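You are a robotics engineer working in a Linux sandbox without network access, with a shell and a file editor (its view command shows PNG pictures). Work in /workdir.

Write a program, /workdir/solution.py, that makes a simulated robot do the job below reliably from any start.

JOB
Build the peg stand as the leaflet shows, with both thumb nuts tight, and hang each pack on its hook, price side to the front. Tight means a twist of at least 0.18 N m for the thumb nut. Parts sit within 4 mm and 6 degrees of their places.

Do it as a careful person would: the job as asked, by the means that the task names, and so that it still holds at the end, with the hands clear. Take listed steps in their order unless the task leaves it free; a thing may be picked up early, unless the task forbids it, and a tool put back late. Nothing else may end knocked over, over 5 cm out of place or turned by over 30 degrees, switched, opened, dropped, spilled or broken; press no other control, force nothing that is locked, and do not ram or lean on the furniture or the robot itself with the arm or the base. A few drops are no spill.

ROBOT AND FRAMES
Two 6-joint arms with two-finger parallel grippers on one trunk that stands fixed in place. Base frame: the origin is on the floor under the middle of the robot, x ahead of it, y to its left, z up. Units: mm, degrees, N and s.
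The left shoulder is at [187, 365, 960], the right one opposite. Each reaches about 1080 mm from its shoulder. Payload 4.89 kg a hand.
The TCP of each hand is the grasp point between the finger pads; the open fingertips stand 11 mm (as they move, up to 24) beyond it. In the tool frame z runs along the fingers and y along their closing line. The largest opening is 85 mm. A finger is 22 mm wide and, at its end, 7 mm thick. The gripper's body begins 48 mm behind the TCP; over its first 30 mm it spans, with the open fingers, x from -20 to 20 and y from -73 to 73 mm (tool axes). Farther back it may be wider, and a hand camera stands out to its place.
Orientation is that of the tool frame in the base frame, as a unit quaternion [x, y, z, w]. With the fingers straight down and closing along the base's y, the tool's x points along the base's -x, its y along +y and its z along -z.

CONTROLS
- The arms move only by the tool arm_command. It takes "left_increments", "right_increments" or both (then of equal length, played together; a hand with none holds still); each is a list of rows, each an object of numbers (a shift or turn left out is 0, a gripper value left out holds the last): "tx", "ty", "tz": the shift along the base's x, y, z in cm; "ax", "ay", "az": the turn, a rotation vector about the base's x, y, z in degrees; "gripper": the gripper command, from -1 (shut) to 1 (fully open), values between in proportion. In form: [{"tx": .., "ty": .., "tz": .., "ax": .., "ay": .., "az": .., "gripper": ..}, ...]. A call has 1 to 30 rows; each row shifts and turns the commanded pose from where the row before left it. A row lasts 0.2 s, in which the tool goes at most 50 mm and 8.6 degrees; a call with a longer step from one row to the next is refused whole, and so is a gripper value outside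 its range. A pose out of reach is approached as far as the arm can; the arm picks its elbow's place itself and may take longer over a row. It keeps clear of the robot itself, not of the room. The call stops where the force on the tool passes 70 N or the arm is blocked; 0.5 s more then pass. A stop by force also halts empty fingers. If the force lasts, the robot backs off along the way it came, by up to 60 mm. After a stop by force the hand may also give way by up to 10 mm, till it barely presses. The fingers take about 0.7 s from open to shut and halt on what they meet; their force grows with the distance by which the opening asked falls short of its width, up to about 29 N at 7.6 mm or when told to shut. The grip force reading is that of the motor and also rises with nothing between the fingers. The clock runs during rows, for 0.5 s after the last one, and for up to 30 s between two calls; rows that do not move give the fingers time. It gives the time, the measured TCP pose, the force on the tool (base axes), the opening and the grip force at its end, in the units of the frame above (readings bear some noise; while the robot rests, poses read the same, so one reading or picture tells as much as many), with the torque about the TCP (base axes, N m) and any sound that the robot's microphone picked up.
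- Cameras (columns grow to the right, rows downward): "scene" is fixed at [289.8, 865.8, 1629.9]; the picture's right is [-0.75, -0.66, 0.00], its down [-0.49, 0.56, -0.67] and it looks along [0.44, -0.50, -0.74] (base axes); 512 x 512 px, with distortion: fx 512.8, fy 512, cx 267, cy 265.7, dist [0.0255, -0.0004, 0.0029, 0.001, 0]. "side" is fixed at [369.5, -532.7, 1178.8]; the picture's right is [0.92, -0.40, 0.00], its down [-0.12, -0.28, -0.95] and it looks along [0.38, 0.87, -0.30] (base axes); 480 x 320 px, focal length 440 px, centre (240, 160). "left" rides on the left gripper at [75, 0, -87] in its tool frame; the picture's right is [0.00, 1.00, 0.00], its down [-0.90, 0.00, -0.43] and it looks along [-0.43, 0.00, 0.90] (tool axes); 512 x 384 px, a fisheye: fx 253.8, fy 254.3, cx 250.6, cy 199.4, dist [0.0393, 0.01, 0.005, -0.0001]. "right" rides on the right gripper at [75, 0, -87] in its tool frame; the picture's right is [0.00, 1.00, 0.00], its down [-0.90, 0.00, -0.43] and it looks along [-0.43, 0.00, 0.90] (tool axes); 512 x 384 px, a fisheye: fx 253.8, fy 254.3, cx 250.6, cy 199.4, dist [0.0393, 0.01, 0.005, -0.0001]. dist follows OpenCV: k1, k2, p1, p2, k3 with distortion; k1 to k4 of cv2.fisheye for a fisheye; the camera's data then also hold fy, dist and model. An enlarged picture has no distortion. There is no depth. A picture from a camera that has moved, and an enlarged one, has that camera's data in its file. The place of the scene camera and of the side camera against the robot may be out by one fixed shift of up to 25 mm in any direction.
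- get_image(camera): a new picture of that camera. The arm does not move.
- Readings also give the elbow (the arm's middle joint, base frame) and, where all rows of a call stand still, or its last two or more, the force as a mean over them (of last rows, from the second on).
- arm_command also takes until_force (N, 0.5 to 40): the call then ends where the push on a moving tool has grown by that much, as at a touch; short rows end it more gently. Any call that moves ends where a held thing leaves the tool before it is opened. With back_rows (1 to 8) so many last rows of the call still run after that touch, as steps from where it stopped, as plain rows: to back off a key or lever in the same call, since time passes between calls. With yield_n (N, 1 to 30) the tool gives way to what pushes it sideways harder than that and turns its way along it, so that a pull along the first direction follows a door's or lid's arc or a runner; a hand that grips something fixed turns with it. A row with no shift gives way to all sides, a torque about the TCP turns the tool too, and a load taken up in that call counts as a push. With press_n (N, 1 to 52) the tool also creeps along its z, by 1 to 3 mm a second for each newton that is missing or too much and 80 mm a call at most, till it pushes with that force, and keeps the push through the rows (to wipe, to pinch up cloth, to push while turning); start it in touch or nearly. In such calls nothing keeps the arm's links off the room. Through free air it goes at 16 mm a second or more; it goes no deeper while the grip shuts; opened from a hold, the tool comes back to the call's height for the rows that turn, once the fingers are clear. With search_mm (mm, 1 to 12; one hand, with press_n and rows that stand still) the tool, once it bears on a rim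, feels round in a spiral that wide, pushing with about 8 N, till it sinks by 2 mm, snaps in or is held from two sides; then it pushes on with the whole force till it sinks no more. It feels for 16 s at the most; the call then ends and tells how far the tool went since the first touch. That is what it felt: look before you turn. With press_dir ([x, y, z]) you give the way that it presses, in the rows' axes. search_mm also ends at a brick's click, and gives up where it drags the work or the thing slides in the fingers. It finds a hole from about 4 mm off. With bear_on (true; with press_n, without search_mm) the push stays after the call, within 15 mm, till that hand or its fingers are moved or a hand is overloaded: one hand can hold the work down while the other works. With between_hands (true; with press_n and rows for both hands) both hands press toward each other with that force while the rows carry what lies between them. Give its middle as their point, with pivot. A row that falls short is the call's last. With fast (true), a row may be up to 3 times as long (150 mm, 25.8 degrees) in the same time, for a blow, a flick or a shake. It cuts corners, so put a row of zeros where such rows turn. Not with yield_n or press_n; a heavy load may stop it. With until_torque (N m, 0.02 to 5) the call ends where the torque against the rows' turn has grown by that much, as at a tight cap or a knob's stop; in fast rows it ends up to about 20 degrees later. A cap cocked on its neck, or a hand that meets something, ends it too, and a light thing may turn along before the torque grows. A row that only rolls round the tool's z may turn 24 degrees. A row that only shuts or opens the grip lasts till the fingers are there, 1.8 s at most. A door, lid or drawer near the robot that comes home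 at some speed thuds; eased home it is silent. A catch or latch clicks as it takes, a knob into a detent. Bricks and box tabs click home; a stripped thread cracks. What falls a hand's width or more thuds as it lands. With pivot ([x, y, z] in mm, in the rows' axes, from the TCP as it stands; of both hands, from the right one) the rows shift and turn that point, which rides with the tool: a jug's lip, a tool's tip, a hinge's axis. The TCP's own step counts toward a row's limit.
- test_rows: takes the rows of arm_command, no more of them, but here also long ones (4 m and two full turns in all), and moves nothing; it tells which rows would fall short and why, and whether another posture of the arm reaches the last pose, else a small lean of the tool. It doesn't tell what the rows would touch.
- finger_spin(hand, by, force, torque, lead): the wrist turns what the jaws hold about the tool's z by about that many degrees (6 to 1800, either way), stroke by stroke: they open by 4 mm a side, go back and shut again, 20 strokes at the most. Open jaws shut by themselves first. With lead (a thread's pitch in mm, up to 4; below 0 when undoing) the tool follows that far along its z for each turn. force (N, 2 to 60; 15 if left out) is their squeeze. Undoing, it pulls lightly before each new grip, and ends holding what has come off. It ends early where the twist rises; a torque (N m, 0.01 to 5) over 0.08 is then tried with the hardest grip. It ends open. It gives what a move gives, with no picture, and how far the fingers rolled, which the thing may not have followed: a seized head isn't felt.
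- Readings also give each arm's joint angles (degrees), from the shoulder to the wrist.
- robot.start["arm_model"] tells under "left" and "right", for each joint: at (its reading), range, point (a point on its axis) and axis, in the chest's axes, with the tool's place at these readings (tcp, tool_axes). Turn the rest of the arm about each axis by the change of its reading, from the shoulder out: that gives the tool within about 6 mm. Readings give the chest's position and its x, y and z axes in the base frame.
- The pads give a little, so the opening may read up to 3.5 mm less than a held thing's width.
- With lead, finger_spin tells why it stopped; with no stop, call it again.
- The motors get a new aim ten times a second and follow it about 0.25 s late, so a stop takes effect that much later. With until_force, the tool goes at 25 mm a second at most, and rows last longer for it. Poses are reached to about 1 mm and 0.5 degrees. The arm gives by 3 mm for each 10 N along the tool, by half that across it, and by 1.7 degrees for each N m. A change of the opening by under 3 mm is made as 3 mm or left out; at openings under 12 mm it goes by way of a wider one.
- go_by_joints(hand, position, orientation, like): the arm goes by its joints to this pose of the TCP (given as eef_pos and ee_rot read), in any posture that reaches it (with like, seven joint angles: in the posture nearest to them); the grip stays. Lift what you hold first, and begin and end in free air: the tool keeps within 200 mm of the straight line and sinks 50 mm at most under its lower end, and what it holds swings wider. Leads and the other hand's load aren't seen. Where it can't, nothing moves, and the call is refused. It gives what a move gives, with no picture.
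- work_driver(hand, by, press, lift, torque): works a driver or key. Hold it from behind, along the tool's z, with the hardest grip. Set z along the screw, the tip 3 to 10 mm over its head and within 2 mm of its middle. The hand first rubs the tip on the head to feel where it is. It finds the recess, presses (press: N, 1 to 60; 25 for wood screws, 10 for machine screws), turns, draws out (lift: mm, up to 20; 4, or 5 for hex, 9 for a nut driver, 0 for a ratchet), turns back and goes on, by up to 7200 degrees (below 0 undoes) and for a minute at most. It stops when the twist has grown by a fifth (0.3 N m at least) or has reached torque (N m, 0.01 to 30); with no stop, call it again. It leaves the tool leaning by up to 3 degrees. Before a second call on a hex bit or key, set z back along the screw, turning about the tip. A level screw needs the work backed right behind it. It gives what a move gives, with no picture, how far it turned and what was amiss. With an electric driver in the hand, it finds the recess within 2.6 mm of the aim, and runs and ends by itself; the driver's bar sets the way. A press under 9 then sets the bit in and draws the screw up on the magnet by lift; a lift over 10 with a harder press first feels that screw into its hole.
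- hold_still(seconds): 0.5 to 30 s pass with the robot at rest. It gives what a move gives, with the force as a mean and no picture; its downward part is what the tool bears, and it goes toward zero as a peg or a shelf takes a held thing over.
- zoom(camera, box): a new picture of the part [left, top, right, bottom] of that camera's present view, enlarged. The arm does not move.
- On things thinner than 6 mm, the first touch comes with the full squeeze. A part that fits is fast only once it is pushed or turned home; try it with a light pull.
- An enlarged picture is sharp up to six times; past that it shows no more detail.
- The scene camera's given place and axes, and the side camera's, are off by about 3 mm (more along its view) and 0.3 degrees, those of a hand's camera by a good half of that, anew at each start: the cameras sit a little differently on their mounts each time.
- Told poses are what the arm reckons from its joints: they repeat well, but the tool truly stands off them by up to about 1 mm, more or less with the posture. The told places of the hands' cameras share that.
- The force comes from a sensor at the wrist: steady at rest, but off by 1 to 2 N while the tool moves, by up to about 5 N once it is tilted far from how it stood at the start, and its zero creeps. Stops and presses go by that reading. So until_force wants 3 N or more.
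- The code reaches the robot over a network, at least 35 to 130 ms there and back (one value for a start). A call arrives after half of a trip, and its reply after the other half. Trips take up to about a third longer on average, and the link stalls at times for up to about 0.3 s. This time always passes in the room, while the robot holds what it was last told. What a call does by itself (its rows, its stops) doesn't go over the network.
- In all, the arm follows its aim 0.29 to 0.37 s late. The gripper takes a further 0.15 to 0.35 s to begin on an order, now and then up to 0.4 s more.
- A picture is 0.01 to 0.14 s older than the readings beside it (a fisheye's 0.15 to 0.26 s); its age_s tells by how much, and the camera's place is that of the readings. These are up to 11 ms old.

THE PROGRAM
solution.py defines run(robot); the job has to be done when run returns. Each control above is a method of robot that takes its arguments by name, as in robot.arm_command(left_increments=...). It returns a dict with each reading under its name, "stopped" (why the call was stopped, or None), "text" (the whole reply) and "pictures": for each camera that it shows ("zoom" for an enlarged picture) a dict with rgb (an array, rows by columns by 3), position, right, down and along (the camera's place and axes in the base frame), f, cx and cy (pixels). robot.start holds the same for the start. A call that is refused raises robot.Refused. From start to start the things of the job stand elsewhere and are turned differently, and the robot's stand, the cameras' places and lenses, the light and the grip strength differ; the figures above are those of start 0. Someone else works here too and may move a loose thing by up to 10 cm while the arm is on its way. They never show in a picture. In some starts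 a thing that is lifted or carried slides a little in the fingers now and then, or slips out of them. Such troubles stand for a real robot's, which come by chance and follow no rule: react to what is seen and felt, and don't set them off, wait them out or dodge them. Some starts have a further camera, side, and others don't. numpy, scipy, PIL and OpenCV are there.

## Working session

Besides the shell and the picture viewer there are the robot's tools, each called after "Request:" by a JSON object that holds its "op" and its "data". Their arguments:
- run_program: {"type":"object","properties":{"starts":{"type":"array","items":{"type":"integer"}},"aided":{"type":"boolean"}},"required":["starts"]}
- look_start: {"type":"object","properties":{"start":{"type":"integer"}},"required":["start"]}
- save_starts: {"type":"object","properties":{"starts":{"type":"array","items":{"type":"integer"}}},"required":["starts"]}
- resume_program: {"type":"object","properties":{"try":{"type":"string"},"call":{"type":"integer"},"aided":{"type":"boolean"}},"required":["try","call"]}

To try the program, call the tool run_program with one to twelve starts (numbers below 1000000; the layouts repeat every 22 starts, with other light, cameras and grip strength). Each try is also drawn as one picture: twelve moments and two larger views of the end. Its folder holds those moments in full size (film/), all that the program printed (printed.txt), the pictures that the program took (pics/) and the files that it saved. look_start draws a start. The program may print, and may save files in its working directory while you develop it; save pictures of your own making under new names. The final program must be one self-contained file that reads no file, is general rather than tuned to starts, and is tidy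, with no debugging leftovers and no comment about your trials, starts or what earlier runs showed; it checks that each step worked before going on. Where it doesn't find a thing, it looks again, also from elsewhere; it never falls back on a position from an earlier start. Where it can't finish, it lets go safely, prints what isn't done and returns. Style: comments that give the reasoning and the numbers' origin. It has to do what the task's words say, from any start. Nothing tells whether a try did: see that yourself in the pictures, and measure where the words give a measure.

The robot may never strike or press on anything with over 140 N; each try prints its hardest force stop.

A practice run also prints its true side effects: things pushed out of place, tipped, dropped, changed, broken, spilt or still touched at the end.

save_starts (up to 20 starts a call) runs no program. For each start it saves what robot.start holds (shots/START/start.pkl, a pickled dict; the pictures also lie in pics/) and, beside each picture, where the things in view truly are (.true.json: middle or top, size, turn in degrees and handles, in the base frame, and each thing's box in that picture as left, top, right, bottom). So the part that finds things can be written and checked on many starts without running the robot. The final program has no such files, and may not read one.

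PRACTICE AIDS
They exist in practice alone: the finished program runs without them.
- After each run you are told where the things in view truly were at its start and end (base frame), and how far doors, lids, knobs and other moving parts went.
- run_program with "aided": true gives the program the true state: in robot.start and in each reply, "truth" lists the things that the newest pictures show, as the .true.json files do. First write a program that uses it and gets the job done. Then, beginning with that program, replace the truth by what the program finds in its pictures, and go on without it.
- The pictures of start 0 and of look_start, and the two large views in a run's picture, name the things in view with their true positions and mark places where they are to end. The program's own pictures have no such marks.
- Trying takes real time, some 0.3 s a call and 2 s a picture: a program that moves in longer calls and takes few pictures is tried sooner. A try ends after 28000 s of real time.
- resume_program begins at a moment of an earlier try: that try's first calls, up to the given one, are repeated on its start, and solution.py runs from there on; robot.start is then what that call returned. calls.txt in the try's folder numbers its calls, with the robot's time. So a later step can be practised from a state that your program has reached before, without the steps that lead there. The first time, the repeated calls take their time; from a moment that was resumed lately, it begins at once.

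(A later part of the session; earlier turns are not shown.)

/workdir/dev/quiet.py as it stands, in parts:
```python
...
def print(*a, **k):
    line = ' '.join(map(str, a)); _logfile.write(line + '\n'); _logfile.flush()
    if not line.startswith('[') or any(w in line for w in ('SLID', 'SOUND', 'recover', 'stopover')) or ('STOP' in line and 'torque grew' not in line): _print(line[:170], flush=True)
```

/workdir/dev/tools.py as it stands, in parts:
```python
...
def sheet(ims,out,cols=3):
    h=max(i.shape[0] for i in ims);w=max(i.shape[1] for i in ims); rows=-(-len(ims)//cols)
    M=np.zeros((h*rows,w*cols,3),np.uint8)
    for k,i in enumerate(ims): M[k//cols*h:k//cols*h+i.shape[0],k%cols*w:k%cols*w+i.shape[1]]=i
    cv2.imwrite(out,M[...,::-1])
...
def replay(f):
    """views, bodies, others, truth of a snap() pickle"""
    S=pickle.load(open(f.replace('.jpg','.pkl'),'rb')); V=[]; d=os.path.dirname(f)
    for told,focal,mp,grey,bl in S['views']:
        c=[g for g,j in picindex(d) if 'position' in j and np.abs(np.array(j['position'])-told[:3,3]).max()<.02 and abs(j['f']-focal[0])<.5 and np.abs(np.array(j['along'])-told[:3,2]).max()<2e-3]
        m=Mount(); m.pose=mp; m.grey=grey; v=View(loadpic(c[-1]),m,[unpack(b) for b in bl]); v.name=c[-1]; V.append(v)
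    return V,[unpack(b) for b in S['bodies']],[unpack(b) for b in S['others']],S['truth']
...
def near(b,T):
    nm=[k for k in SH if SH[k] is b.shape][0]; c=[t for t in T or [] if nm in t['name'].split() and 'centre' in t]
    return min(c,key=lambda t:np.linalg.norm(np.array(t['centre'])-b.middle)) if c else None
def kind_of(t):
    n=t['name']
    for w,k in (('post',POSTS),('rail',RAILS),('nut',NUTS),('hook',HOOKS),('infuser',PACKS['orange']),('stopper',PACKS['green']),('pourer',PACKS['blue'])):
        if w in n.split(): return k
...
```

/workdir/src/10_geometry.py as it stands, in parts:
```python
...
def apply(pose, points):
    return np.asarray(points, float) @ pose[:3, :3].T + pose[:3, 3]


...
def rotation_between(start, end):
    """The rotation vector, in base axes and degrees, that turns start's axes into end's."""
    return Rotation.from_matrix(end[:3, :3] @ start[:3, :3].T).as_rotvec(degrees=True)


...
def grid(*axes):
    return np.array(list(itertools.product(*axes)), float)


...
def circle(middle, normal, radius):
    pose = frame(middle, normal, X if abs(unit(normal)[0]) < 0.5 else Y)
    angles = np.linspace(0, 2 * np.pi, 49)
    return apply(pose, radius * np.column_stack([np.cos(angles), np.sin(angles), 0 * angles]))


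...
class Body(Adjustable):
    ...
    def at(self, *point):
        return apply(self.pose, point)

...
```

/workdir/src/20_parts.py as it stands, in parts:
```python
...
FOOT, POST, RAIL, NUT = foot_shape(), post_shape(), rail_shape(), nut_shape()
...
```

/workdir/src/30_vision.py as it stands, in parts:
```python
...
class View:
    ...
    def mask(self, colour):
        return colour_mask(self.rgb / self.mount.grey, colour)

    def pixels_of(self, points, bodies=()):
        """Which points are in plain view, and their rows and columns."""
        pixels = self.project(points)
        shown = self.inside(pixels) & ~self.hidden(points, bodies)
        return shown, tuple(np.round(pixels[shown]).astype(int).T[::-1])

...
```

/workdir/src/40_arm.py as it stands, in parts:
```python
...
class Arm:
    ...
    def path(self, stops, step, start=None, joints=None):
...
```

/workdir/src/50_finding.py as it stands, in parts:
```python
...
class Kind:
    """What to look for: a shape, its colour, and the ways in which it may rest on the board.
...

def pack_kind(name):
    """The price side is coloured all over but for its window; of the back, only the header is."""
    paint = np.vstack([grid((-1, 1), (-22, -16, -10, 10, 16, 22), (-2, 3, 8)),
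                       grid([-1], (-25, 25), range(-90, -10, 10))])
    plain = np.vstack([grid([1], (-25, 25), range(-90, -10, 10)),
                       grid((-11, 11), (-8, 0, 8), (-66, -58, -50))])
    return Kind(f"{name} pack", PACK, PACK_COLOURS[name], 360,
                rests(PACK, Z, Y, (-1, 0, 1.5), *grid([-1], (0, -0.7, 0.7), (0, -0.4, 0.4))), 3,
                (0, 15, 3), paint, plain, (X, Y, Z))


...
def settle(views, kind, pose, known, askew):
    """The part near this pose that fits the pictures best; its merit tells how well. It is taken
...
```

```bash
cd /workdir; cat dev/log.py dev/quiet.py dev/build.sh dev/res.sh dev/tools.py dev/drops.py dev/t11.py dev/t6.py dev/t13.py; ls runs; df -h /workdir | tail -1
```

```text
# ---- dev logging
import time as _time
_DEV = {'link': None, 'calls': 0, 'n': 0}
np.set_printoptions(precision=1, suppress=True, linewidth=200)
def _fmt(a):
    if isinstance(a, (float, np.floating)): return f'{a:.2f}'
    if isinstance(a, np.ndarray) and a.shape == (4, 4):
        return f"{place(a)}r{Rotation.from_matrix(a[:3,:3]).as_rotvec(degrees=True)}"
    return str(a)
def log(*a):
    link = _DEV['link']
    t = link.readings.get('clock', 0) if link else 0
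    print(f"[{_DEV['calls']} {t:.0f}s]", *map(_fmt, a), flush=True)
_call = Link.call
def _logged_call(self, control, **arguments):
    _DEV['link'] = self; _DEV['calls'] += 1
    reply = _call(self, control, **arguments)
    if reply.get('stopped') and 'as much as was asked' not in reply['stopped']: log('STOP', reply['stopped'][:200])
    for line in reply.get('text', '').splitlines():
        if any(w in line.lower() for w in ('sound', 'thud', 'click', 'crack', 'microphone')): log('SOUND', line[:200])
    return reply
Link.call = _logged_call
_NAMES = {id(POST): 'post', id(RAIL): 'rail', id(NUT): 'nut', id(HOOK): 'hook', id(PACK): 'pack', id(FOOT): 'foot'}
def err(body):
    link = _DEV['link']; T = [t for t in (link.readings.get('truth') or []) if _NAMES[id(body.shape)] in t['name'].split() and 'centre' in t] if link else []
    if not T: return f'{body.middle} s{body.support:.2f}'
    t = min(T, key=lambda t: np.linalg.norm(body.middle - t['centre']))
    return f"{body.middle} s{body.support:.2f} err{body.at(*_MID.get(id(body.shape), body.shape.middle)) - t['centre']}"
def snap(name, views, bodies, others=()):
    ims = []
    for v in views:
        im = (255 * (v.rgb / 255.) ** 0.65).astype(np.uint8)
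        for b in bodies:
            loc, n = v.edges(b, [o for o in (*bodies, *others) if o is not b], 6)
            for p in v.project(apply(b.pose, loc)):
                cv2.circle(im, tuple(np.round(p * 16).astype(int)), 10, (0, 255, 0), -1, cv2.LINE_AA, 4)
        ims.append(cv2.copyMakeBorder(im, 0, 512 - im.shape[0], 0, 512 - im.shape[1], cv2.BORDER_CONSTANT))
    import pickle
    pack = lambda b: (_NAMES.get(id(b.shape)) or b.shape.opening, b.pose, b.guess, b.slack, b.pivot)
    pickle.dump(dict(views=[(v.told, v.focal, v.mount.pose, v.mount.grey, [pack(b) for b in v.blockers]) for v in views], bodies=[pack(b) for b in bodies], others=[pack(b) for b in others if b not in bodies],
                     truth=_DEV['link'].readings.get('truth')), open(f"o{_DEV['calls']:04d}_{name.replace(' ', '_')}.pkl", 'wb'))
    if ims: cv2.imwrite(f"o{_DEV['calls']:04d}_{name.replace(' ', '_')}.jpg", np.hstack(ims)[..., ::-1])
def checkpoint(job):
    import pickle
    st = dict(foot=job.foot.pose, mounts=[(a.mount.pose, a.mount.grey) for a in (job.arm, job.helper)], model=job.link.readings['arm_model'], order=job.order,
              loose=[(k.name, b.pose, b.slack) for k, bs in job.loose.items() for b in bs], seats={s.name: (s.part.pose, s.done) for s in job.seats if s.part is not None})
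    pickle.dump(st, open(f"state{_DEV['calls']:04d}.pkl", 'wb')); log('checkpoint')
_hand_shape = hand_shape
def hand_shape(opening):
    shape = _hand_shape(opening); shape.opening = opening
    return shape
_MID = {id(POST): (0, 0, 105.5), id(NUT): (0, 0, 9)}
def restore(robot, blob, calls):
    import pickle, base64
    st = pickle.loads(base64.b64decode(blob)); _DEV['calls'] = calls
    robot.start['arm_model'] = st['model']
    job = Job(robot); _DEV['link'] = job.link
    job.foot = Body(FOOT, st['foot']); job.order = st['order']; job.seats = plan_stand(job.foot, job.order); job.surveys = 1
    for a, (p, g) in zip((job.arm, job.helper), st['mounts']): a.mount.pose, a.mount.grey = p, g
    for name, pose, slack in st['loose']:
        k = [k for k in job.loose if k.name == name][0]; job.loose[k].append(Body(k.shape, pose, slack))
    for s in job.seats:
        if s.name in st['seats']: s.part, s.done = Body(s.kind.shape, st['seats'][s.name][0]), st['seats'][s.name][1]
    return job
# dev: the full log goes to log.txt; printed.txt gets only what is notable
_logfile = open('log.txt', 'w')
_print = print
def print(*a, **k):
    line = ' '.join(map(str, a)); _logfile.write(line + '\n'); _logfile.flush()
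    if not line.startswith('[') or any(w in line for w in ('SLID', 'SOUND', 'recover', 'stopover')) or ('STOP' in line and 'torque grew' not in line): _print(line[:170], flush=True)
#!/bin/bash
# build.sh final | dev [extra files]   (lines ending in #dev are dropped from the final build)
cd /workdir
if [ "$1" = final ]; then cat src/*.py | grep -v '#dev$' > solution.py; else shift; cat src/*.py dev/log.py "$@" > solution.py; fi
python3 -m py_compile solution.py && rm -rf __pycache__
#!/bin/bash
# res.sh RUNDIR CALL < body : dev build whose run() restores the checkpoint and runs the (indented) body with `job`
cd /workdir
{ echo "def run(robot):"; echo "    job = restore(robot, '$(base64 -w0 runs/$1/state$(printf %04d $2).pkl)', $2)"; cat; } > /tmp/res.py
dev/build.sh dev /tmp/res.py
import json,glob,sys,os
_src=''.join(open(f).read() for f in sorted(glob.glob('/workdir/src/*.py')))
exec(compile(_src,'src','exec'),globals())
np.set_printoptions(precision=2,suppress=True,linewidth=170)
def loadpic(f):
    f=f.replace('.png','').replace('.json','')
    c=json.load(open(f+'.json')); c['rgb']=cv2.imread(f+'.png')[...,::-1].copy(); return c
MOUNT_T=frame((75,0,-87),(-0.4312,0,0.9023),np.array([-0.9023,0,-0.4312]))
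def loadview(f,mount=None,opening=None):
    v=View(loadpic(f),mount or Mount()); v.name=f
    v.tool=v.told@inverse(MOUNT_T)
    if opening is not None: v.blockers=[Body(hand_shape(opening),v.tool)]
    return v
def overlay(v,bodies,k=1.5,gamma=0.65,others=()):
    im=cv2.resize((255*(v.rgb/255.)**gamma).astype(np.uint8),None,fx=k,fy=k,interpolation=cv2.INTER_CUBIC)
    for b in bodies:
        loc,n=v.edges(b,[o for o in (*bodies,*others) if o is not b],6)
        for p in v.project(apply(b.pose,loc)):
            cv2.circle(im,tuple(np.round(((p+.5)*k-.5)*16).astype(int)),12,(0,255,0),-1,cv2.LINE_AA,4)
    return im
def sheet(ims,out,cols=3):
    h=max(i.shape[0] for i in ims);w=max(i.shape[1] for i in ims); rows=-(-len(ims)//cols)
    M=np.zeros((h*rows,w*cols,3),np.uint8)
    for k,i in enumerate(ims): M[k//cols*h:k//cols*h+i.shape[0],k%cols*w:k%cols*w+i.shape[1]]=i
    cv2.imwrite(out,M[...,::-1])
def show(p): return f"{place(p)} r{Rotation.from_matrix(p[:3,:3]).as_rotvec(degrees=True)}"
def calib010(s):
    fs=sorted(glob.glob(f'/workdir/runs/010_start{s}/pics/*_zoom.png'))
    m=Mount(); V=[loadview(f,m,85) for f in fs[3:16]]
    foot=Body(FOOT,shift(860,370,749),(2,2,2,.2,.2,1)); fit(V,[foot],[m],reach=14)
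    return m,foot,fs
def wire(v,body,im,k=1,col=(255,255,0)):
    for so in body.shape.solids:
        c=np.array(list(itertools.product((-1,1),repeat=3)))
        for i in range(8):
            for j in range(i):
                if np.abs(c[i]-c[j]).sum()==2:
                    pts=apply(body.pose@so.pose,np.linspace(c[i],c[j],8)*so.half)
                    if (apply(inverse(v.pose),pts)[:,2]<5).any(): continue
                    p=((v.project(pts)+.5)*k-.5)
                    cv2.polylines(im,[np.round(p*16).astype(np.int32)],False,col,1,cv2.LINE_AA,4)
    return im
def survey011(s):
    fs=sorted(glob.glob(f'/workdir/runs/011_start{s}/pics/*_zoom.png')); m=Mount()
    V=[loadview(f,m,85) for f in fs]
    T=json.load(open(f'/workdir/runs/011_start{s}/truth.json'))
    return m,V,T
def setgrey(m,V):
    sh,px=V[0].pixels_of(apply(shift(860,370,749),grid(range(-50,10,5),range(-100,101,10),[6])))
    g=np.median(V[0].rgb[px],axis=0); m.grey=g/g.mean()
def log(*a): pass
def snap(*a): pass
def err(*a): return ''
import pickle
SH=dict(post=POST,rail=RAIL,nut=NUT,hook=HOOK,pack=PACK,foot=FOOT)
def unpack(t):
    b=Body(SH[t[0]] if t[0] in SH else hand_shape(t[0]),t[1],t[3],t[4]); b.guess=t[2]; return b
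@functools.lru_cache(None)
def picindex(d): return [(f,json.load(open(f))) for f in sorted(glob.glob(d+'/pics/*.json'))]
def replay(f):
    """views, bodies, others, truth of a snap() pickle"""
    S=pickle.load(open(f.replace('.jpg','.pkl'),'rb')); V=[]; d=os.path.dirname(f)
    for told,focal,mp,grey,bl in S['views']:
        c=[g for g,j in picindex(d) if 'position' in j and np.abs(np.array(j['position'])-told[:3,3]).max()<.02 and abs(j['f']-focal[0])<.5 and np.abs(np.array(j['along'])-told[:3,2]).max()<2e-3]
        m=Mount(); m.pose=mp; m.grey=grey; v=View(loadpic(c[-1]),m,[unpack(b) for b in bl]); v.name=c[-1]; V.append(v)
    return V,[unpack(b) for b in S['bodies']],[unpack(b) for b in S['others']],S['truth']
def terr(b,T):
    nm=[k for k in SH if SH[k] is b.shape][0]; c=[np.array(t['centre']) for t in T or [] if nm in t['name'].split()]
    return b.middle-min(c,key=lambda c:np.linalg.norm(c-b.middle)) if c else None
def tilt(b): return angle_between(b.pose[:3,2],Z)
def near(b,T):
    nm=[k for k in SH if SH[k] is b.shape][0]; c=[t for t in T or [] if nm in t['name'].split() and 'centre' in t]
    return min(c,key=lambda t:np.linalg.norm(np.array(t['centre'])-b.middle)) if c else None
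def kind_of(t):
    n=t['name']
    for w,k in (('post',POSTS),('rail',RAILS),('nut',NUTS),('hook',HOOKS),('infuser',PACKS['orange']),('stopper',PACKS['green']),('pourer',PACKS['blue'])):
        if w in n.split(): return k
def verdict(b,T):
    t=near(b,T); e=np.linalg.norm(b.middle-t['centre']); return f"m{getattr(b,'merit',0):.2f} e{e:.1f} t{tilt(b):.0f}/{t['tilt']}"
# dev: let parts fall from carry height and photograph them (data for the hunt)
def run(robot):
    import json
    job = Job(robot); arm = job.arm
    rng = np.random.default_rng(int(abs(hash(robot.start['pictures']['scene']['rgb'][::50, ::50].tobytes().hex()[:40].__len__()) + int(robot.start['pictures']['scene']['rgb'].sum())) % 2**31))
    job.park(job.helper); job.foot = job.find_foot(); views = job.overview()
    job.foot = job.foot.loosened(4, 4, 5, 0.05, 0.05, 1); fit(views, [job.foot], [arm.mount], reach=10)
    plate = apply(job.foot.pose, grid(range(-50, 10, 5), range(-100, 101, 10), [PLATE_TOP]))
    grey = np.median(np.vstack([view.rgb[view.pixels_of(plate)[1]] for view in views]), axis=0); arm.mount.grey = grey / grey.mean()
    job.seats = plan_stand(job.foot, list(PACKS)); job.take_stock(views); job.calibrate()
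    snap('survey', views, [job.foot])
    names = list(PACKS); rng.shuffle(names)
    todo = [NUTS, NUTS, HOOKS, HOOKS, PACKS[names[0]], RAILS, POSTS]
    for kind in todo:
        try:
            if not job.loose[kind]: continue
            body = job.loose[kind][0]; views = job.inspect(body)
            if not job.measure(body, views, 12): job.loose[kind].remove(body); continue
            grasp = job.choose_grasp(body, kind, [raised(body.pose, 30)])
            if grasp is None: job.loose[kind].remove(body); continue
            job.take(body, kind, grasp, views)
            h = {POSTS: 70, RAILS: rng.uniform(80, 240), NUTS: rng.uniform(80, 240), HOOKS: rng.uniform(100, 250)}.get(kind, 180)
            y = {POSTS: rng.uniform(350, 600), RAILS: rng.uniform(330, 410), NUTS: rng.uniform(60, 450), HOOKS: rng.uniform(300, 520)}.get(kind, rng.uniform(0, 250))
            to = np.array([rng.uniform(730, 830), y, 749 + h]); way = unit(to - place(body.pose)); way[2] = abs(way[2]) * .5
            pose = shift(to - 50 * way) @ turn(Z, rng.uniform(-25, 25)) @ shift(-place(body.pose)) @ body.pose
            job.travel(job.holding_at(pose))
            row = dict(zip(('tx', 'ty', 'tz'), map(float, way * rng.uniform(1, 2.5))))
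            arm.send([dict(row, gripper=arm.command_for(grasp.width + 14))] + [row] * 4 + [{}] * 6); arm.load = None; arm.resync()
            arm.move(raised(arm.aim, 40))
        except Trouble as t:
            log('trouble', kind.name, t); job.recover(); job.put_back()
    job.loose[RAILS] = []
    for k in range(2):
        views = job.overview(); snap('survey', views, [job.foot])
    seen = {}
    for cam in ('scene',):
        T = job.link.call('get_image', camera=cam)['truth']
    job.travel(job.foot.pose @ shift(-100, 0, 360) @ DOWN); T2 = job.link.call('get_image', camera='left')['truth']
    T = {(t['name'], tuple(t['centre'])): t for t in T + T2 if 'centre' in t}
    json.dump(list(T.values()), open('truth.json', 'w'))
    out = []
    for (name, c), t in T.items():
        shape = [s for s, n in ((POST, 'post'), (RAIL, 'rail'), (NUT, 'nut'), (HOOK, 'hook'), (PACK, 'pack')) if n in name.split()]
        if not shape or (shape[0] in (POST, PACK) and t['tilt'] < 10) or (shape[0] is HOOK and c[2] > 778 and t['tilt'] < 3): continue
        out.append(f"{name.split()[-1]}{[int(v) for v in c]}t{t['tilt']}".replace(' ', ''))
        try:
            b = Body(shape[0], shift(np.array(c) + rng.normal(0, 2, 3) - shape[0].middle)); snap('fallen', job.inspect(b), [b], [job.foot])
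        except Trouble as e: log('trouble', e)
    print(*out[:4]); print(*out[4:])
# local hunt on the close views of fallen parts
exec(open('/workdir/dev/tools.py').read())
import time
ims=[]
for s in sys.argv[2:]:
    d=f'/workdir/runs/019_start{s}'; TT=json.load(open(d+'/truth.json'))
    for f in sorted(glob.glob(d+'/o*_fallen.pkl')):
        V,B,O,T=replay(f); t=near(B[0],TT); k=kind_of(t)
        if sys.argv[1]!='all' and sys.argv[1] not in k.name: continue
        region=Body(Shape([rod(0*Z,250*Z,k.shape.radius+10)],spacing=400),shift(*B[0].middle[:2],O[0].pose[2,3]))
        t0=time.time(); F=hunt(V,k,1,k.rests,region,O)
        print(s,f[-16:-11],k.name,[verdict(b,TT) for b in F[:3]],round(time.time()-t0),flush=True)
        ims.append(cv2.resize(overlay(V[0],F[:1],1,others=O),(300,300),interpolation=cv2.INTER_AREA))
sheet(ims,f'/tmp/t11_{sys.argv[2]}.png',6)
exec(open('/workdir/dev/tools.py').read())
import time
for s in map(int,sys.argv[1:]):
    m,V,T=survey011(s); V=V[:6]
    foot=Body(FOOT,shift(860,370,749),(3,3,3,.1,.1,1)); fit(V,[foot],[m],reach=6); setgrey(m,V)
    known=[foot]; out=[]
    for kind,n in ((POSTS,2),*((k,1) for k in PACKS.values()),(RAILS,1),(NUTS,2),(HOOKS,3)):
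        t=time.time(); got=hunt(V,kind,n,foot.pose[2,3],known)
        out.append(f"{kind.name[:6]} {time.time()-t:.0f}s "+','.join(f"e{np.linalg.norm(terr(b,T)):.0f}/{b.support:.2f}" for b in got)+(' MISSING' if len(got)<n else ''))
        known+=got
    print(s,' | '.join(out),flush=True)
# every grasp: does the hand clear the part itself (open), and how much pad bears on it (shut)?
exec(open('/workdir/dev/tools.py').read())
for name,shape in SH.items():
    if shape not in GRASPS: continue
    fine=np.vstack([s.skin(1.0) for s in shape.solids]); print(name,len(GRASPS[shape]))
    for i,g in enumerate(GRASPS[shape]):
        loc=apply(inverse(g.pose),fine)
        op=Body(hand_shape(g.opening),np.eye(4)).gap(loc,9); sh=Body(hand_shape(g.width+2.5),np.eye(4)).gap(loc,9)
        tip=fingertip(g.width); on=(abs(loc[:,0])<11)&(loc[:,2]<tip)&(loc[:,2]>tip-37)
        pads=[int((on&(s*loc[:,1]>g.width/2-.7)).sum()) for s in (1,-1)]
        palm=Solid(shift(0,0,-63),(20,40,15)).depth(loc).min()
        if op<2 or sh<.6 or min(pads)<25 or palm<2: print('  ',i,'approach',g.pose[:3,2],'w',g.width,'open %.1f shut %.1f palm %.1f'%(op,sh,palm),pads)
002_start0
003_start1
003_start6
004_start0
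005_start4
006_start4
007_start4
008_start4
009_start4
010_start0
010_start1
010_start6
011_start1
011_start10
011_start2
011_start3
011_start5
011_start6
011_start7
011_start9
012_start2
013_start2
014_start2
015_start2
016_start2
017_start2
018_start0
018_start1
018_start3
018_start4
018_start5
018_start6
019_start22
019_start24
019_start25
019_start26
019_start27
019_start29
019_start30
019_start31
019_start32
019_start33
/dev/vda        252G  2.3G   79G   3% /
```

View /workdir/start0/pics/000_scene.png

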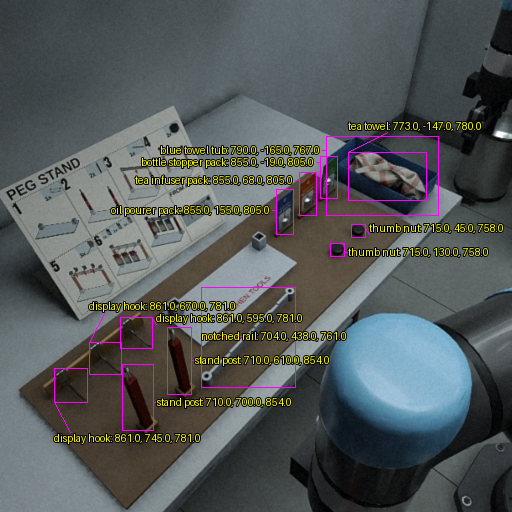

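```bash
cd /workdir; tail -30 runs/018_start3/printed.txt | cut -c1-250; ls runs/018_start3 runs/018_start0 | head -120; ls shots
```

```text
[84 169s] STOP stopped in row 7 (left hand): the held thing left the tool; the commanded pose is now the measured one
right post: a move stopped in row 7 (left hand): the held thing left the tool; the commanded pose is now the measured one
[85 170s] recover [798.7 426.5 986. ]r[  0.2 180.   -0.4] 0.00 True [('and post', [746.0, 443.0, 757.0], -2.0, 90), ('and post', [860.0, 500.0, 860.0], -90.0, 0)]
right post: no post is to be seen
[101 222s] recover [ 774.4  110.1 1109. ]r[-54.1 171.4   0. ] 39.90 False []
right post: no post is to be seen
[117 275s] recover [ 774.7  109.6 1109. ]r[ 54.3 171.3   0. ] 39.90 False []
right post: no post is to be seen
[133 327s] recover [ 774.8  109.3 1108.9]r[  0. 180.   0.] 39.90 False []
right post: no post is to be seen
[149 379s] recover [ 773.9  109.7 1108.8]r[  53.8 -171.8    0.2] 39.90 False []
right post: no post is to be seen
[165 432s] recover [ 774.4  109.4 1108.6]r[ 54.1 171.5   0.5] 39.90 False []
not done: ['right post', 'rail', 'left thumb nut', 'right thumb nut', 'left hook', 'middle hook', 'right hook', 'orange pack', 'green pack', 'blue pack']
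runs/018_start0:
calls.txt
film
film.png
log.txt
o0049_inspect.jpg
o0049_inspect.pkl
o0051_hover.jpg
o0051_hover.pkl
o0059_helper.jpg
o0059_helper.pkl
o0061_hand.jpg
o0061_hand.pkl
o0064_hand.jpg
o0064_hand.pkl
o0073_check.jpg
o0073_check.pkl
o0077_inspect.jpg
o0077_inspect.pkl
o0079_hover.jpg
o0079_hover.pkl
o0086_helper.jpg
o0086_helper.pkl
o0088_hand.jpg
o0088_hand.pkl
o0091_hand.jpg
o0091_hand.pkl
o0100_check.jpg
o0100_check.pkl
o0104_inspect.jpg
o0104_inspect.pkl
o0106_hover.jpg
o0106_hover.pkl
o0114_helper.jpg
o0114_helper.pkl
o0116_hand.jpg
o0116_hand.pkl
o0119_hand.jpg
o0119_hand.pkl
o0128_check.jpg
o0128_check.pkl
o0132_inspect.jpg
o0132_inspect.pkl
o0134_hover.jpg
o0134_hover.pkl
o0141_helper.jpg
o0141_helper.pkl
o0143_hand.jpg
o0143_hand.pkl
o0146_hand.jpg
o0146_hand.pkl
o0155_check.jpg
o0155_check.pkl
o0206_check.jpg
o0206_check.pkl
o0210_check.jpg
o0210_check.pkl
o0214_inspect.jpg
o0214_inspect.pkl
o0216_hover.jpg
o0216_hover.pkl
o0223_helper.jpg
o0223_helper.pkl
o0225_hand.jpg
o0225_hand.pkl
o0228_hand.jpg
o0228_hand.pkl
o0237_check.jpg
o0237_check.pkl
o0282_check.jpg
o0282_check.pkl
o0298_inspect.jpg
o0298_inspect.pkl
o0300_hover.jpg
o0300_hover.pkl
o0307_helper.jpg
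o0307_helper.pkl
o0309_hand.jpg
o0309_hand.pkl
o0312_hand.jpg
o0312_hand.pkl
o0321_check.jpg
o0321_check.pkl
o0325_inspect.jpg
o0325_inspect.pkl
o0327_hover.jpg
o0327_hover.pkl
o0334_helper.jpg
o0334_helper.pkl
o0336_hand.jpg
o0336_hand.pkl
o0339_hand.jpg
o0339_hand.pkl
o0348_check.jpg
o0348_check.pkl
o0352_inspect.jpg
o0352_inspect.pkl
o0354_hover.jpg
o0354_hover.pkl
o0361_helper.jpg
o0361_helper.pkl
o0363_hand.jpg
o0363_hand.pkl
o0366_hand.jpg
o0366_hand.pkl
o0375_check.jpg
o0375_check.pkl
o0379_inspect.jpg
o0379_inspect.pkl
o0381_hover.jpg
o0381_hover.pkl
o0388_helper.jpg
o0388_helper.pkl
o0390_hand.jpg
o0390_hand.pkl
o0393_hand.jpg
o0393_hand.pkl
o0397_hand.jpg
o0397_hand.pkl
o0405_check.jpg
0
1
10
11
2
3
4
5
6
7
8
9
```

```bash
cd /workdir; cat > dev/t14.py <<'E'
# settle() on nominal inspect/check snapshots: merits, twin margins, errors
exec(open('/workdir/dev/tools.py').read())
import time
_l=[]
def log(*a): _l.append(a[-1])
MID={id(POST):(0,0,105.5),id(NUT):(0,0,9)}
for s in sys.argv[1:]:
    d=f'/workdir/runs/018_start{s}'
    for f in sorted(glob.glob(d+'/o*_inspect.pkl')+glob.glob(d+'/o*_check.pkl')):
        V,B,O,T=replay(f); b=B[0]; t=near(b,T)
        if t is None: continue
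        k=kind_of(t); t0=time.time(); n=settle(V,k,b.pose,O,False); t1=time.time()
        e=lambda b: b.at(*MID.get(id(b.shape),b.shape.middle))-t['centre']
        print(s,os.path.basename(f)[1:-4].ljust(13),k.name.ljust(11),_l[-1],'old',np.round(e(b),1),'new',np.round(e(n),1),'turn %.1f'%np.linalg.norm(rotation_between(b.pose,n.pose)),'%.1fs'%(t1-t0),flush=True)
E
export OMP_NUM_THREADS=1; python3 dev/t14.py 0 5 > /tmp/a.txt 2>&1 & python3 dev/t14.py 4 6 > /tmp/b.txt 2>&1; wait; cat /tmp/a.txt /tmp/b.txt | sort -k3,4 -s | cut -c1-150
```

```text
0 0465_check    blue pack   [0.56, 0.31, 0.18, 0.45] old [ 0.3 -0.2  0.3] new [ 0.3 -0.2  0.4] turn 0.1 1.6s
5 0497_check    blue pack   [0.52, 0.26, 0.17, 0.49] old [ 0.3 -0.6  0.3] new [ 0.3 -0.6  0.4] turn 0.1 1.3s
4 0491_check    blue pack   [0.54, 0.3, 0.17, 0.44] old [ 0.2 -0.3 -0.2] new [ 0.1 -0.3 -0.1] turn 0.2 1.4s
6 0562_check    blue pack   [0.56, 0.32, 0.18, 0.48] old [-0.1 -0.8  0.2] new [-0.1 -0.8  0.3] turn 0.2 1.2s
0 0435_check    green pack  [0.58, 0.33, 0.2, 0.49] old [-0.1  0.1  0.4] new [-0.1  0.1  0.3] turn 0.0 1.2s
5 0467_check    green pack  [0.59, 0.32, 0.17, 0.49] old [ 0.6 -0.5  0.1] new [ 0.5 -0.5  0.1] turn 0.0 1.5s
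4 0461_check    green pack  [0.6, 0.34, 0.18, 0.48] old [ 0.2 -0.1 -0.3] new [ 0.1 -0.1 -0.2] turn 0.0 1.5s
6 0532_check    green pack  [0.52, 0.24, 0.28, 0.72] old [ 0.1 -0.9  0.6] new [ 0.1 -0.9  0.5] turn 179.9 1.6s
0 0375_check    hook        [0.61] old [ 0.1 -0.5  0.8] new [ 0.1 -0.4  0.9] turn 0.1 0.7s
6 0390_check    hook        [0.61] old [-0.5 -0.9  1.1] new [-0.5 -0.9  1.1] turn 0.1 0.7s
4 0374_check    hook        [0.62] old [-0.2 -0.1  0.6] new [-0.2 -0.1  0.6] turn 0.1 0.6s
4 0401_check    hook        [0.62] old [-0.3 -0.2  0.2] new [-0.3 -0.2  0.2] turn 0.2 0.8s
0 0321_check    hook        [0.63] old [-0.5  0.1  0.9] new [-0.5  0.1  0.9] turn 0.1 0.7s
6 0323_check    hook        [0.64] old [-0.7 -0.3  1.1] new [-0.7 -0.3  1.2] turn 0.2 0.8s
4 0347_check    hook        [0.65] old [ 0.1 -0.5  0.5] new [ 0.1 -0.5  0.5] turn 0.1 0.9s
5 0329_check    hook        [0.67] old [-0.4 -0.8  0.8] new [-0.4 -0.8  0.9] turn 0.2 0.8s
5 0356_check    hook        [0.67] old [ 0.6 -0.4  0.5] new [ 0.6 -0.4  0.5] turn 0.1 0.7s
5 0407_check    hook        [0.68] old [ 0.  -0.5  1.1] new [ 0.  -0.5  1.1] turn 0.1 0.7s
0 0348_check    hook        [0.6] old [0.2 0.2 1.1] new [0.2 0.2 1.1] turn 0.1 0.6s
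6 0457_check    hook        [0.6] old [ 0.3 -0.6  1.1] new [ 0.2 -0.6  1.1] turn 0.2 0.6s
0 0405_check    orange pack [0.55, 0.27, 0.17, 0.51] old [ 0.4 -0.   0.2] new [0.4 0.  0.1] turn 0.1 1.3s
5 0437_check    orange pack [0.59, 0.31, 0.18, 0.55] old [ 0.3 -0.9  0.5] new [ 0.3 -0.9  0.3] turn 0.1 1.3s
4 0431_check    orange pack [0.6, 0.3, 0.19, 0.57] old [ 0.9  0.3 -0.2] new [ 0.8  0.4 -0.2] turn 0.0 1.2s
6 0502_check    orange pack [0.58, 0.3, 0.19, 0.57] old [-0.7 -0.6  1. ] new [-0.6 -0.6  0.8] turn 0.1 1.3s
4 0209_check    post        [0.47] old [-0.3 -0.2  1.1] new [-0.3 -0.3  1.2] turn 0.8 0.4s
6 0208_check    post        [0.48] old [ 0.4 -0.6  1.1] new [ 0.5 -0.6  1.2] turn 0.5 0.5s
0 0206_check    post        [0.51] old [0.4 0.1 1.2] new [0.5 0.1 1.3] turn 1.1 0.5s
6 0100_check    post        [0.55] old [-1.  -0.6  1.1] new [-0.9 -0.5  1. ] turn 0.7 0.5s
4 0100_check    post        [0.58] old [-0.4 -0.1  0.1] new [-0.4 -0.2 -0. ] turn 0.4 0.5s
6 0073_check    post        [0.58] old [-0.8 -0.4  0.9] new [-0.8 -0.4  0.6] turn 0.1 0.4s
0 0100_check    post        [0.59] old [-0.3  0.2  0.9] new [-0.5  0.2  0.9] turn 1.6 0.4s
5 0208_check    post        [0.59] old [ 0.3 -0.2  1.2] new [ 0.2 -0.3  1.3] turn 1.2 0.6s
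0 0073_check    post        [0.61] old [-0.2 -0.3  0.7] new [-0.1 -0.2  0.4] turn 1.2 0.5s
4 0073_check    post        [0.65] old [-0.3 -0.5 -0.1] new [-0.4 -0.5 -0. ] turn 0.1 0.6s
5 0100_check    post        [0.67] old [-0.2 -0.6  1. ] new [-0.3 -0.6  1. ] turn 0.5 0.5s
5 0073_check    post        [0.72] old [-0.  -0.8  0.7] new [-0.  -0.9  0.5] turn 0.1 0.6s
0 0282_check    rail        [0.6, 0.46] old [-0.1 -0.2  1.5] new [-0.  -0.2  1.4] turn 0.0 0.7s
0 0210_check    rail        [0.61, 0.49] old [-0.5  0.   1.7] new [-0.2 -0.1  1.2] turn 0.0 0.8s
0 0128_check    rail        [0.63, 0.51] old [-0.3  0.2  2.2] new [-0.2  0.2  2. ] turn 0.0 0.7s
4 0288_check    rail        [0.63, 0.48] old [-0.2 -0.6  1. ] new [-0.2 -0.7  1.1] turn 0.0 0.8s
4 0213_check    rail        [0.65, 0.51] old [-0.3 -0.5  1.7] new [-0.2 -0.6  1.4] turn 0.0 0.8s
6 0284_check    rail        [0.65, 0.52] old [-0.6 -0.9  1.3] new [-0.3 -0.8  0.7] turn 0.0 0.7s
4 0128_check    rail        [0.66, 0.53] old [-0.6  0.7  1.9] new [-0.3  0.7  1.4] turn 0.0 0.7s
5 0290_check    rail        [0.67, 0.51] old [ 0.2 -0.7  0.4] new [-0.1 -0.4  1.1] turn 0.0 0.8s
5 0212_check    rail        [0.69, 0.55] old [-0.3 -1.2  1.6] new [-0.2 -1.2  1.4] turn 0.0 0.7s
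5 0127_check    rail        [0.7, 0.56] old [0.1 0.  1.4] new [-0.1 -0.1  1.7] turn 0.0 0.9s
6 0212_check    rail        [0.7, 0.56] old [-0.4 -0.6  1.4] new [-0.4 -0.6  1.6] turn 0.0 0.9s
6 0127_check    rail        [0.71, 0.59] old [-0.4 -1.1  1.2] new [-0.5 -1.1  1.5] turn 0.0 0.9s
0 0155_check    thumb nut   [0.54, 0.46] old [-0.   0.2  1. ] new [-0.   0.2  1. ] turn 15.1 0.8s
0 0237_check    thumb nut   [0.58, 0.49] old [0.2 0.  1.1] new [0.2 0.  1.1] turn 0.0 1.4s
5 0154_check    thumb nut   [0.64, 0.52] old [-0.2 -0.8  1.1] new [-0.2 -0.8  1.1] turn 0.0 1.3s
5 0239_check    thumb nut   [0.63, 0.51] old [-0.3 -0.5  0.8] new [-0.3 -0.4  0.8] turn 30.1 1.1s
4 0155_check    thumb nut   [0.65, 0.52] old [0.1 0.2 0.5] new [0.  0.2 0.5] turn 0.0 1.1s
4 0240_check    thumb nut   [0.66, 0.52] old [ 0.4 -0.5  0.5] new [ 0.4 -0.5  0.5] turn 0.0 0.9s
6 0154_check    thumb nut   [0.59, 0.48] old [ 0.1 -0.6  1.2] new [ 0.1 -0.6  1.1] turn 0.0 0.8s
6 0239_check    thumb nut   [0.6, 0.48] old [ 0.  -0.9  0.9] new [ 0.  -0.9  0.9] turn 0.0 1.0s
0 0439_inspect  blue pack   [0.61, 0.3, 0.14, 0.47] old [0.5 0.  0.8] new [0.4 0.  0.8] turn 0.0 1.2s
5 0471_inspect  blue pack   [0.61, 0.3, 0.13, 0.46] old [ 0.4 -0.5  0.6] new [ 0.4 -0.5  0.6] turn 0.0 1.5s
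4 0465_inspect  blue pack   [0.6, 0.32, 0.13, 0.45] old [ 0.7 -0.2 -0. ] new [ 0.6 -0.2 -0. ] turn 0.0 1.5s
6 0536_inspect  blue pack   [0.58, 0.31, 0.14, 0.39] old [ 1.2 -0.8  1.6] new [ 2.2 -1.1  0.8] turn 0.7 1.3s
0 0409_inspect  green pack  [0.64, 0.33, 0.16, 0.47] old [ 0.3 -0.1  0.7] new [ 0.3 -0.1  0.7] turn 0.0 1.1s
5 0441_inspect  green pack  [0.62, 0.32, 0.15, 0.46] old [ 0.8 -1.   0.6] new [ 0.4 -0.7  0.4] turn 0.8 1.6s
4 0435_inspect  green pack  [0.63, 0.33, 0.16, 0.48] old [ 0.4 -0.   0.2] new [ 0.5 -0.1  0.3] turn 0.1 1.2s
6 0506_inspect  green pack  [0.49, 0.14, 0.3, 0.61] old [ 0.1 -0.7 -0.3] new [ 0.1 -0.8 -0. ] turn 179.9 1.3s
6 0394_inspect  hook        [0.14] old [ 185.2 -153.2   -1.1] new [ 176.5 -152.7   -1.3] turn 0.3 0.6s
6 0327_inspect  hook        [0.15] old [  25.6 -295.6 -173.4] new [  26.9 -296.6 -175.1] turn 0.6 0.7s
6 0347_inspect  hook        [0.15] old [  56.4 -353.4 -181.1] new [  52.5 -350.4 -174.3] turn 0.2 0.9s
6 0414_inspect  hook        [0.23] old [ 308.1   21.4 -152.1] new [ 305.6   19.2 -144.7] turn 2.9 0.7s
0 0325_inspect  hook        [0.41] old [-0.2  0.7  2. ] new [-0.2  0.7  2.1] turn 0.2 0.6s
0 0352_inspect  hook        [0.42] old [0.2 0.4 1.2] new [0.2 0.4 1.2] turn 0.1 0.6s
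5 0360_inspect  hook        [0.42] old [-0.1 -0.2  0.8] new [-0.7 -0.3  0.8] turn 1.1 0.6s
5 0368_inspect  hook        [0.43] old [-0.3 -0.2  0.8] new [-0.3 -0.5  0.2] turn 0.8 0.6s
4 0378_inspect  hook        [0.46] old [0.5 0.4 1.6] new [0.4 0.4 1.7] turn 0.3 0.6s
6 0434_inspect  hook        [0.46] old [ 0.2 -0.2  0.5] new [ 0.2 -0.2  0.6] turn 0.1 0.6s
0 0298_inspect  hook        [0.47] old [0.3 0.1 0.9] new [0.1 0.2 1.1] turn 0.3 0.7s
6 0367_inspect  hook        [0.47] old [-0.2 -0.6  1.4] new [-0.2 -0.6  1.4] turn 0.1 0.6s
4 0351_inspect  hook        [0.49] old [ 0.3 -0.1  1.1] new [ 0.3 -0.1  1.1] turn 0.4 0.8s
5 0376_inspect  hook        [0.52] old [-0.  -0.4  1. ] new [ 0.4 -0.4  1.2] turn 1.3 0.6s
4 0304_inspect  hook        [0.52] old [0.7 0.2 0.3] new [0.8 0.2 0.4] turn 0.6 0.7s
6 0300_inspect  hook        [0.52] old [-0.6 -0.2  1.6] new [-0.2 -0.3  1.4] turn 0.4 1.0s
5 0333_inspect  hook        [0.56] old [ 0.2 -0.6  1.3] new [ 0.3 -0.6  1.2] turn 0.4 0.6s
5 0384_inspect  hook        [0.56] old [ 0.5 -0.4  1. ] new [ 0.4 -0.4  1.1] turn 0.2 0.6s
5 0306_inspect  hook        [0.59] old [ 0.2 -0.3  1.1] new [ 0.2 -0.3  1.1] turn 0.1 0.7s
0 0379_inspect  orange pack [0.65, 0.33, 0.17, 0.46] old [ 0.4 -0.1  0.3] new [ 0.4 -0.1  0.3] turn 0.0 1.7s
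5 0411_inspect  orange pack [0.55, 0.34, 0.17, 0.47] old [ 1.5 -0.9  0.9] new [ 1.7 -1.1  0.2] turn 1.0 1.0s
4 0405_inspect  orange pack [0.68, 0.35, 0.18, 0.48] old [ 0.4 -0.1  0.3] new [ 0.4 -0.1  0.3] turn 0.0 1.2s
6 0461_inspect  orange pack [0.73, 0.58, 0.38, 0.57] old [-0.6 -0.5  0.7] new [-0.7 -0.5  0.7] turn 0.0 1.1s
6 0476_inspect  orange pack [0.73, 0.61, 0.49, 0.61] old [-0.7 -0.3  0.4] new [-0.7 -0.3  0.4] turn 0.0 1.3s
0 0049_inspect  post        [0.55] old [-0.2  0.   0.8] new [-0.2 -0.   0.8] turn 0.1 0.8s
6 0049_inspect  post        [0.57] old [-0.8 -0.6  1.1] new [-0.8 -0.6  1.1] turn 0.2 0.6s
0 0077_inspect  post        [0.58] old [-0.3 -0.1  1. ] new [-0.3 -0.1  1. ] turn 0.1 0.5s
6 0077_inspect  post        [0.58] old [-0.6 -0.7  0.8] new [-0.6 -0.6  0.8] turn 0.3 0.5s
4 0049_inspect  post        [0.64] old [-0.1 -0.2  0.6] new [-0.2 -0.3  0.5] turn 0.1 0.7s
4 0077_inspect  post        [0.65] old [-0.2 -0.3  0.4] new [-0.2 -0.3  0.4] turn 0.2 0.6s
5 0049_inspect  post        [0.67] old [-0.3 -0.6  1.4] new [-0.3 -0.6  1.4] turn 0.3 0.4s
5 0077_inspect  post        [0.68] old [-0.2 -0.7  1.3] new [-0.2 -0.7  1.3] turn 0.3 0.5s
0 0104_inspect  rail        [0.77, 0.63] old [-0.7  0.   2. ] new [-0.7  0.   2. ] turn 0.0 1.0s
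6 0104_inspect  rail        [0.8, 0.67] old [-0.4 -0.6  1.3] new [-0.4 -0.6  1.3] turn 0.0 0.8s
5 0104_inspect  rail        [0.81, 0.67] old [-0.7 -0.9  1.9] new [-0.7 -0.8  1.9] turn 0.1 0.7s
4 0104_inspect  rail        [0.81, 0.65] old [-0.3 -0.3  1.4] new [-0.3 -0.3  1.3] turn 0.1 0.7s
0 0132_inspect  thumb nut   [0.53, 0.44] old [0.1 0.1 0.5] new [0.1 0.1 0.5] turn 0.1 1.2s
0 0214_inspect  thumb nut   [0.52, 0.43] old [0.1 0.1 0.6] new [0.1 0.1 0.6] turn 0.0 1.1s
5 0131_inspect  thumb nut   [0.62, 0.47] old [-0.1 -0.4  0.4] new [-0.1 -0.4  0.4] turn 0.1 1.0s
5 0216_inspect  thumb nut   [0.63, 0.47] old [-0.2 -0.4  0.5] new [-0.2 -0.4  0.5] turn 0.1 0.8s
4 0132_inspect  thumb nut   [0.65, 0.48] old [0.2 0.  0.2] new [0.2 0.  0.2] turn 0.0 1.2s
4 0217_inspect  thumb nut   [0.65, 0.48] old [0.1 0.2 0.3] new [0.1 0.2 0.3] turn 0.0 0.8s
6 0131_inspect  thumb nut   [0.59, 0.46] old [-0.2 -0.3  0.5] new [-0.2 -0.3  0.5] turn 0.0 0.9s
6 0216_inspect  thumb nut   [0.6, 0.46] old [-0.2 -0.4  0.3] new [-0.3 -0.4  0.3] turn 0.1 0.9s
```

```bash
cd /workdir; cat > /tmp/f.py <<'E'
exec(open('/workdir/dev/tools.py').read())
ims=[]
for f in ('018_start6/o0502_check','018_start4/o0431_check','018_start5/o0497_check','018_start6/o0532_check'):
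    V,B,O,T=replay('/workdir/runs/'+f+'.pkl'); b=B[0]; k=kind_of(near(b,T))
    for v in V:
        im=(255*(v.rgb/255.)**.65).astype(np.uint8)
        m=v.mask(k.colour); cs=cv2.findContours(m.astype(np.uint8),cv2.RETR_LIST,cv2.CHAIN_APPROX_NONE)[0]; cv2.drawContours(im,cs,-1,(255,255,0),1)
        sh,px=v.pixels_of(apply(b.pose,k.spots),[b,*O])
        for r,c,p in zip(*px,k.painted[sh]): cv2.circle(im,(int(c),int(r)),3,(0,255,0) if p else (255,0,255),-1)
        ims.append(im[:,90:430])
sheet(ims,'/tmp/f.png',4)
E
python3 /tmp/f.py
```

```text
(no output)
```

View /tmp/f.png

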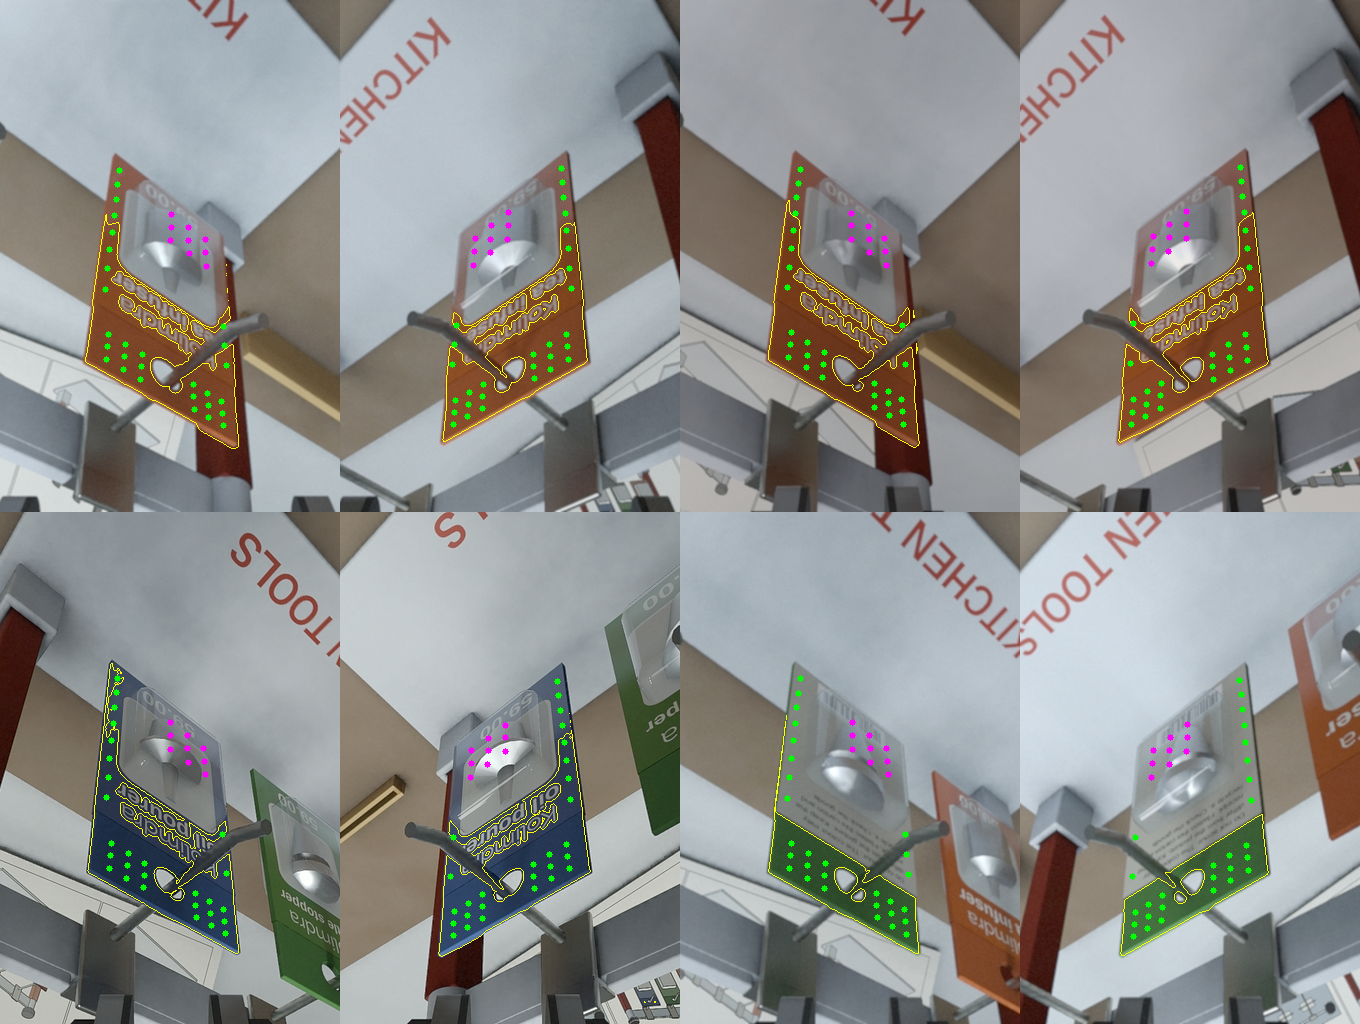

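```bash
cd /workdir; python3 - <<'E'
import re
p='src/50_finding.py'; s=open(p).read()
old=s[s.index('def pack_kind(name):'):s.index('    return Kind(f"{name} pack"')]
new='''def pack_kind(name):
    """The header is coloured on both sides, the margins under it on the price side alone. Farther
    down the white plate's glare washes the colour out."""
    margins = (-25, -22, 22, 25), range(-38, -17, 4)
    paint = np.vstack([grid((-1, 1), (-22, -16, -10, 10, 16, 22), (-2, 3, 8)), grid([-1], *margins)])
    plain = np.vstack([grid([1], *margins), grid((-11, 11), (-8, 0, 8), (-66, -58, -50))])
'''
open(p,'w').write(s.replace(old,new))
p='dev/t14.py'; s=open(p).read()
s=s.replace("k=kind_of(t);","k=kind_of(t)\n        if os.environ.get('K','') not in k.name: continue\n       ")
open(p,'w').write(s)
E
export OMP_NUM_THREADS=1 K=pack; python3 dev/t14.py 0 5 1 > /tmp/a.txt 2>&1 & python3 dev/t14.py 4 6 > /tmp/b.txt 2>&1; wait; cat /tmp/a.txt /tmp/b.txt | sort -k3,4 -s | cut -c1-60
```

```text
0 0465_check    blue pack   [0.58, 0.25, 0.25, 0.35] old [ 0
5 0497_check    blue pack   [0.58, 0.16, 0.29, 0.36] old [ 0
4 0491_check    blue pack   [0.56, 0.21, 0.26, 0.35] old [ 0
6 0562_check    blue pack   [0.6, 0.23, 0.27, 0.36] old [-0.
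0 0435_check    green pack  [0.59, 0.26, 0.26, 0.39] old [-0
5 0467_check    green pack  [0.6, 0.28, 0.23, 0.4] old [ 0.6
1 0472_check    green pack  [0.61, 0.23, 0.25, 0.41] old [0.
4 0461_check    green pack  [0.59, 0.26, 0.27, 0.39] old [ 0
6 0532_check    green pack  [0.41, 0.16, 0.37, 0.72] old [ 0
0 0405_check    orange pack [0.58, 0.19, 0.27, 0.4] old [ 0.
5 0437_check    orange pack [0.65, 0.22, 0.28, 0.41] old [ 0
1 0427_check    orange pack [0.59, 0.18, 0.29, 0.41] old [-0
4 0431_check    orange pack [0.65, 0.19, 0.31, 0.41] old [ 0
6 0502_check    orange pack [0.64, 0.18, 0.32, 0.43] old [-0
0 0439_inspect  blue pack   [0.63, 0.31, 0.14, 0.34] old [0.
5 0471_inspect  blue pack   [0.62, 0.31, 0.14, 0.34] old [ 0
1 0476_inspect  blue pack   [0.76, 0.41, 0.07, 0.5] old [-1.
1 0484_inspect  blue pack   [0.75, 0.4, 0.08, 0.49] old [-1.
1 0492_inspect  blue pack   [0.74, 0.4, 0.07, 0.49] old [-1.
1 0500_inspect  blue pack   [0.76, 0.4, 0.07, 0.49] old [-1.
1 0508_inspect  blue pack   [0.76, 0.42, 0.07, 0.5] old [-1.
1 0516_inspect  blue pack   [0.75, 0.4, 0.07, 0.49] old [-1.
4 0465_inspect  blue pack   [0.61, 0.31, 0.15, 0.33] old [ 0
6 0536_inspect  blue pack   [0.57, 0.31, 0.14, 0.32] old [ 1
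0 0409_inspect  green pack  [0.62, 0.34, 0.16, 0.38] old [ 0
5 0441_inspect  green pack  [0.6, 0.33, 0.15, 0.36] old [ 0.
1 0431_inspect  green pack  [0.74, 0.47, 0.4, 0.47] old [-0.
1 0446_inspect  green pack  [0.64, 0.43, 0.31, 0.45] old [-0
4 0435_inspect  green pack  [0.62, 0.34, 0.15, 0.38] old [ 0
6 0506_inspect  green pack  [0.42, 0.14, 0.32, 0.57] old [ 0
0 0379_inspect  orange pack [0.62, 0.34, 0.16, 0.37] old [ 0
5 0411_inspect  orange pack [0.53, 0.36, 0.16, 0.38] old [ 1
1 0401_inspect  orange pack [0.6, 0.32, 0.17, 0.37] old [ 0.
4 0405_inspect  orange pack [0.65, 0.36, 0.18, 0.39] old [ 0
6 0461_inspect  orange pack [0.64, 0.48, 0.43, 0.57] old [-0
6 0476_inspect  orange pack [0.54, 0.5, 0.52, 0.71] old [-0.
```

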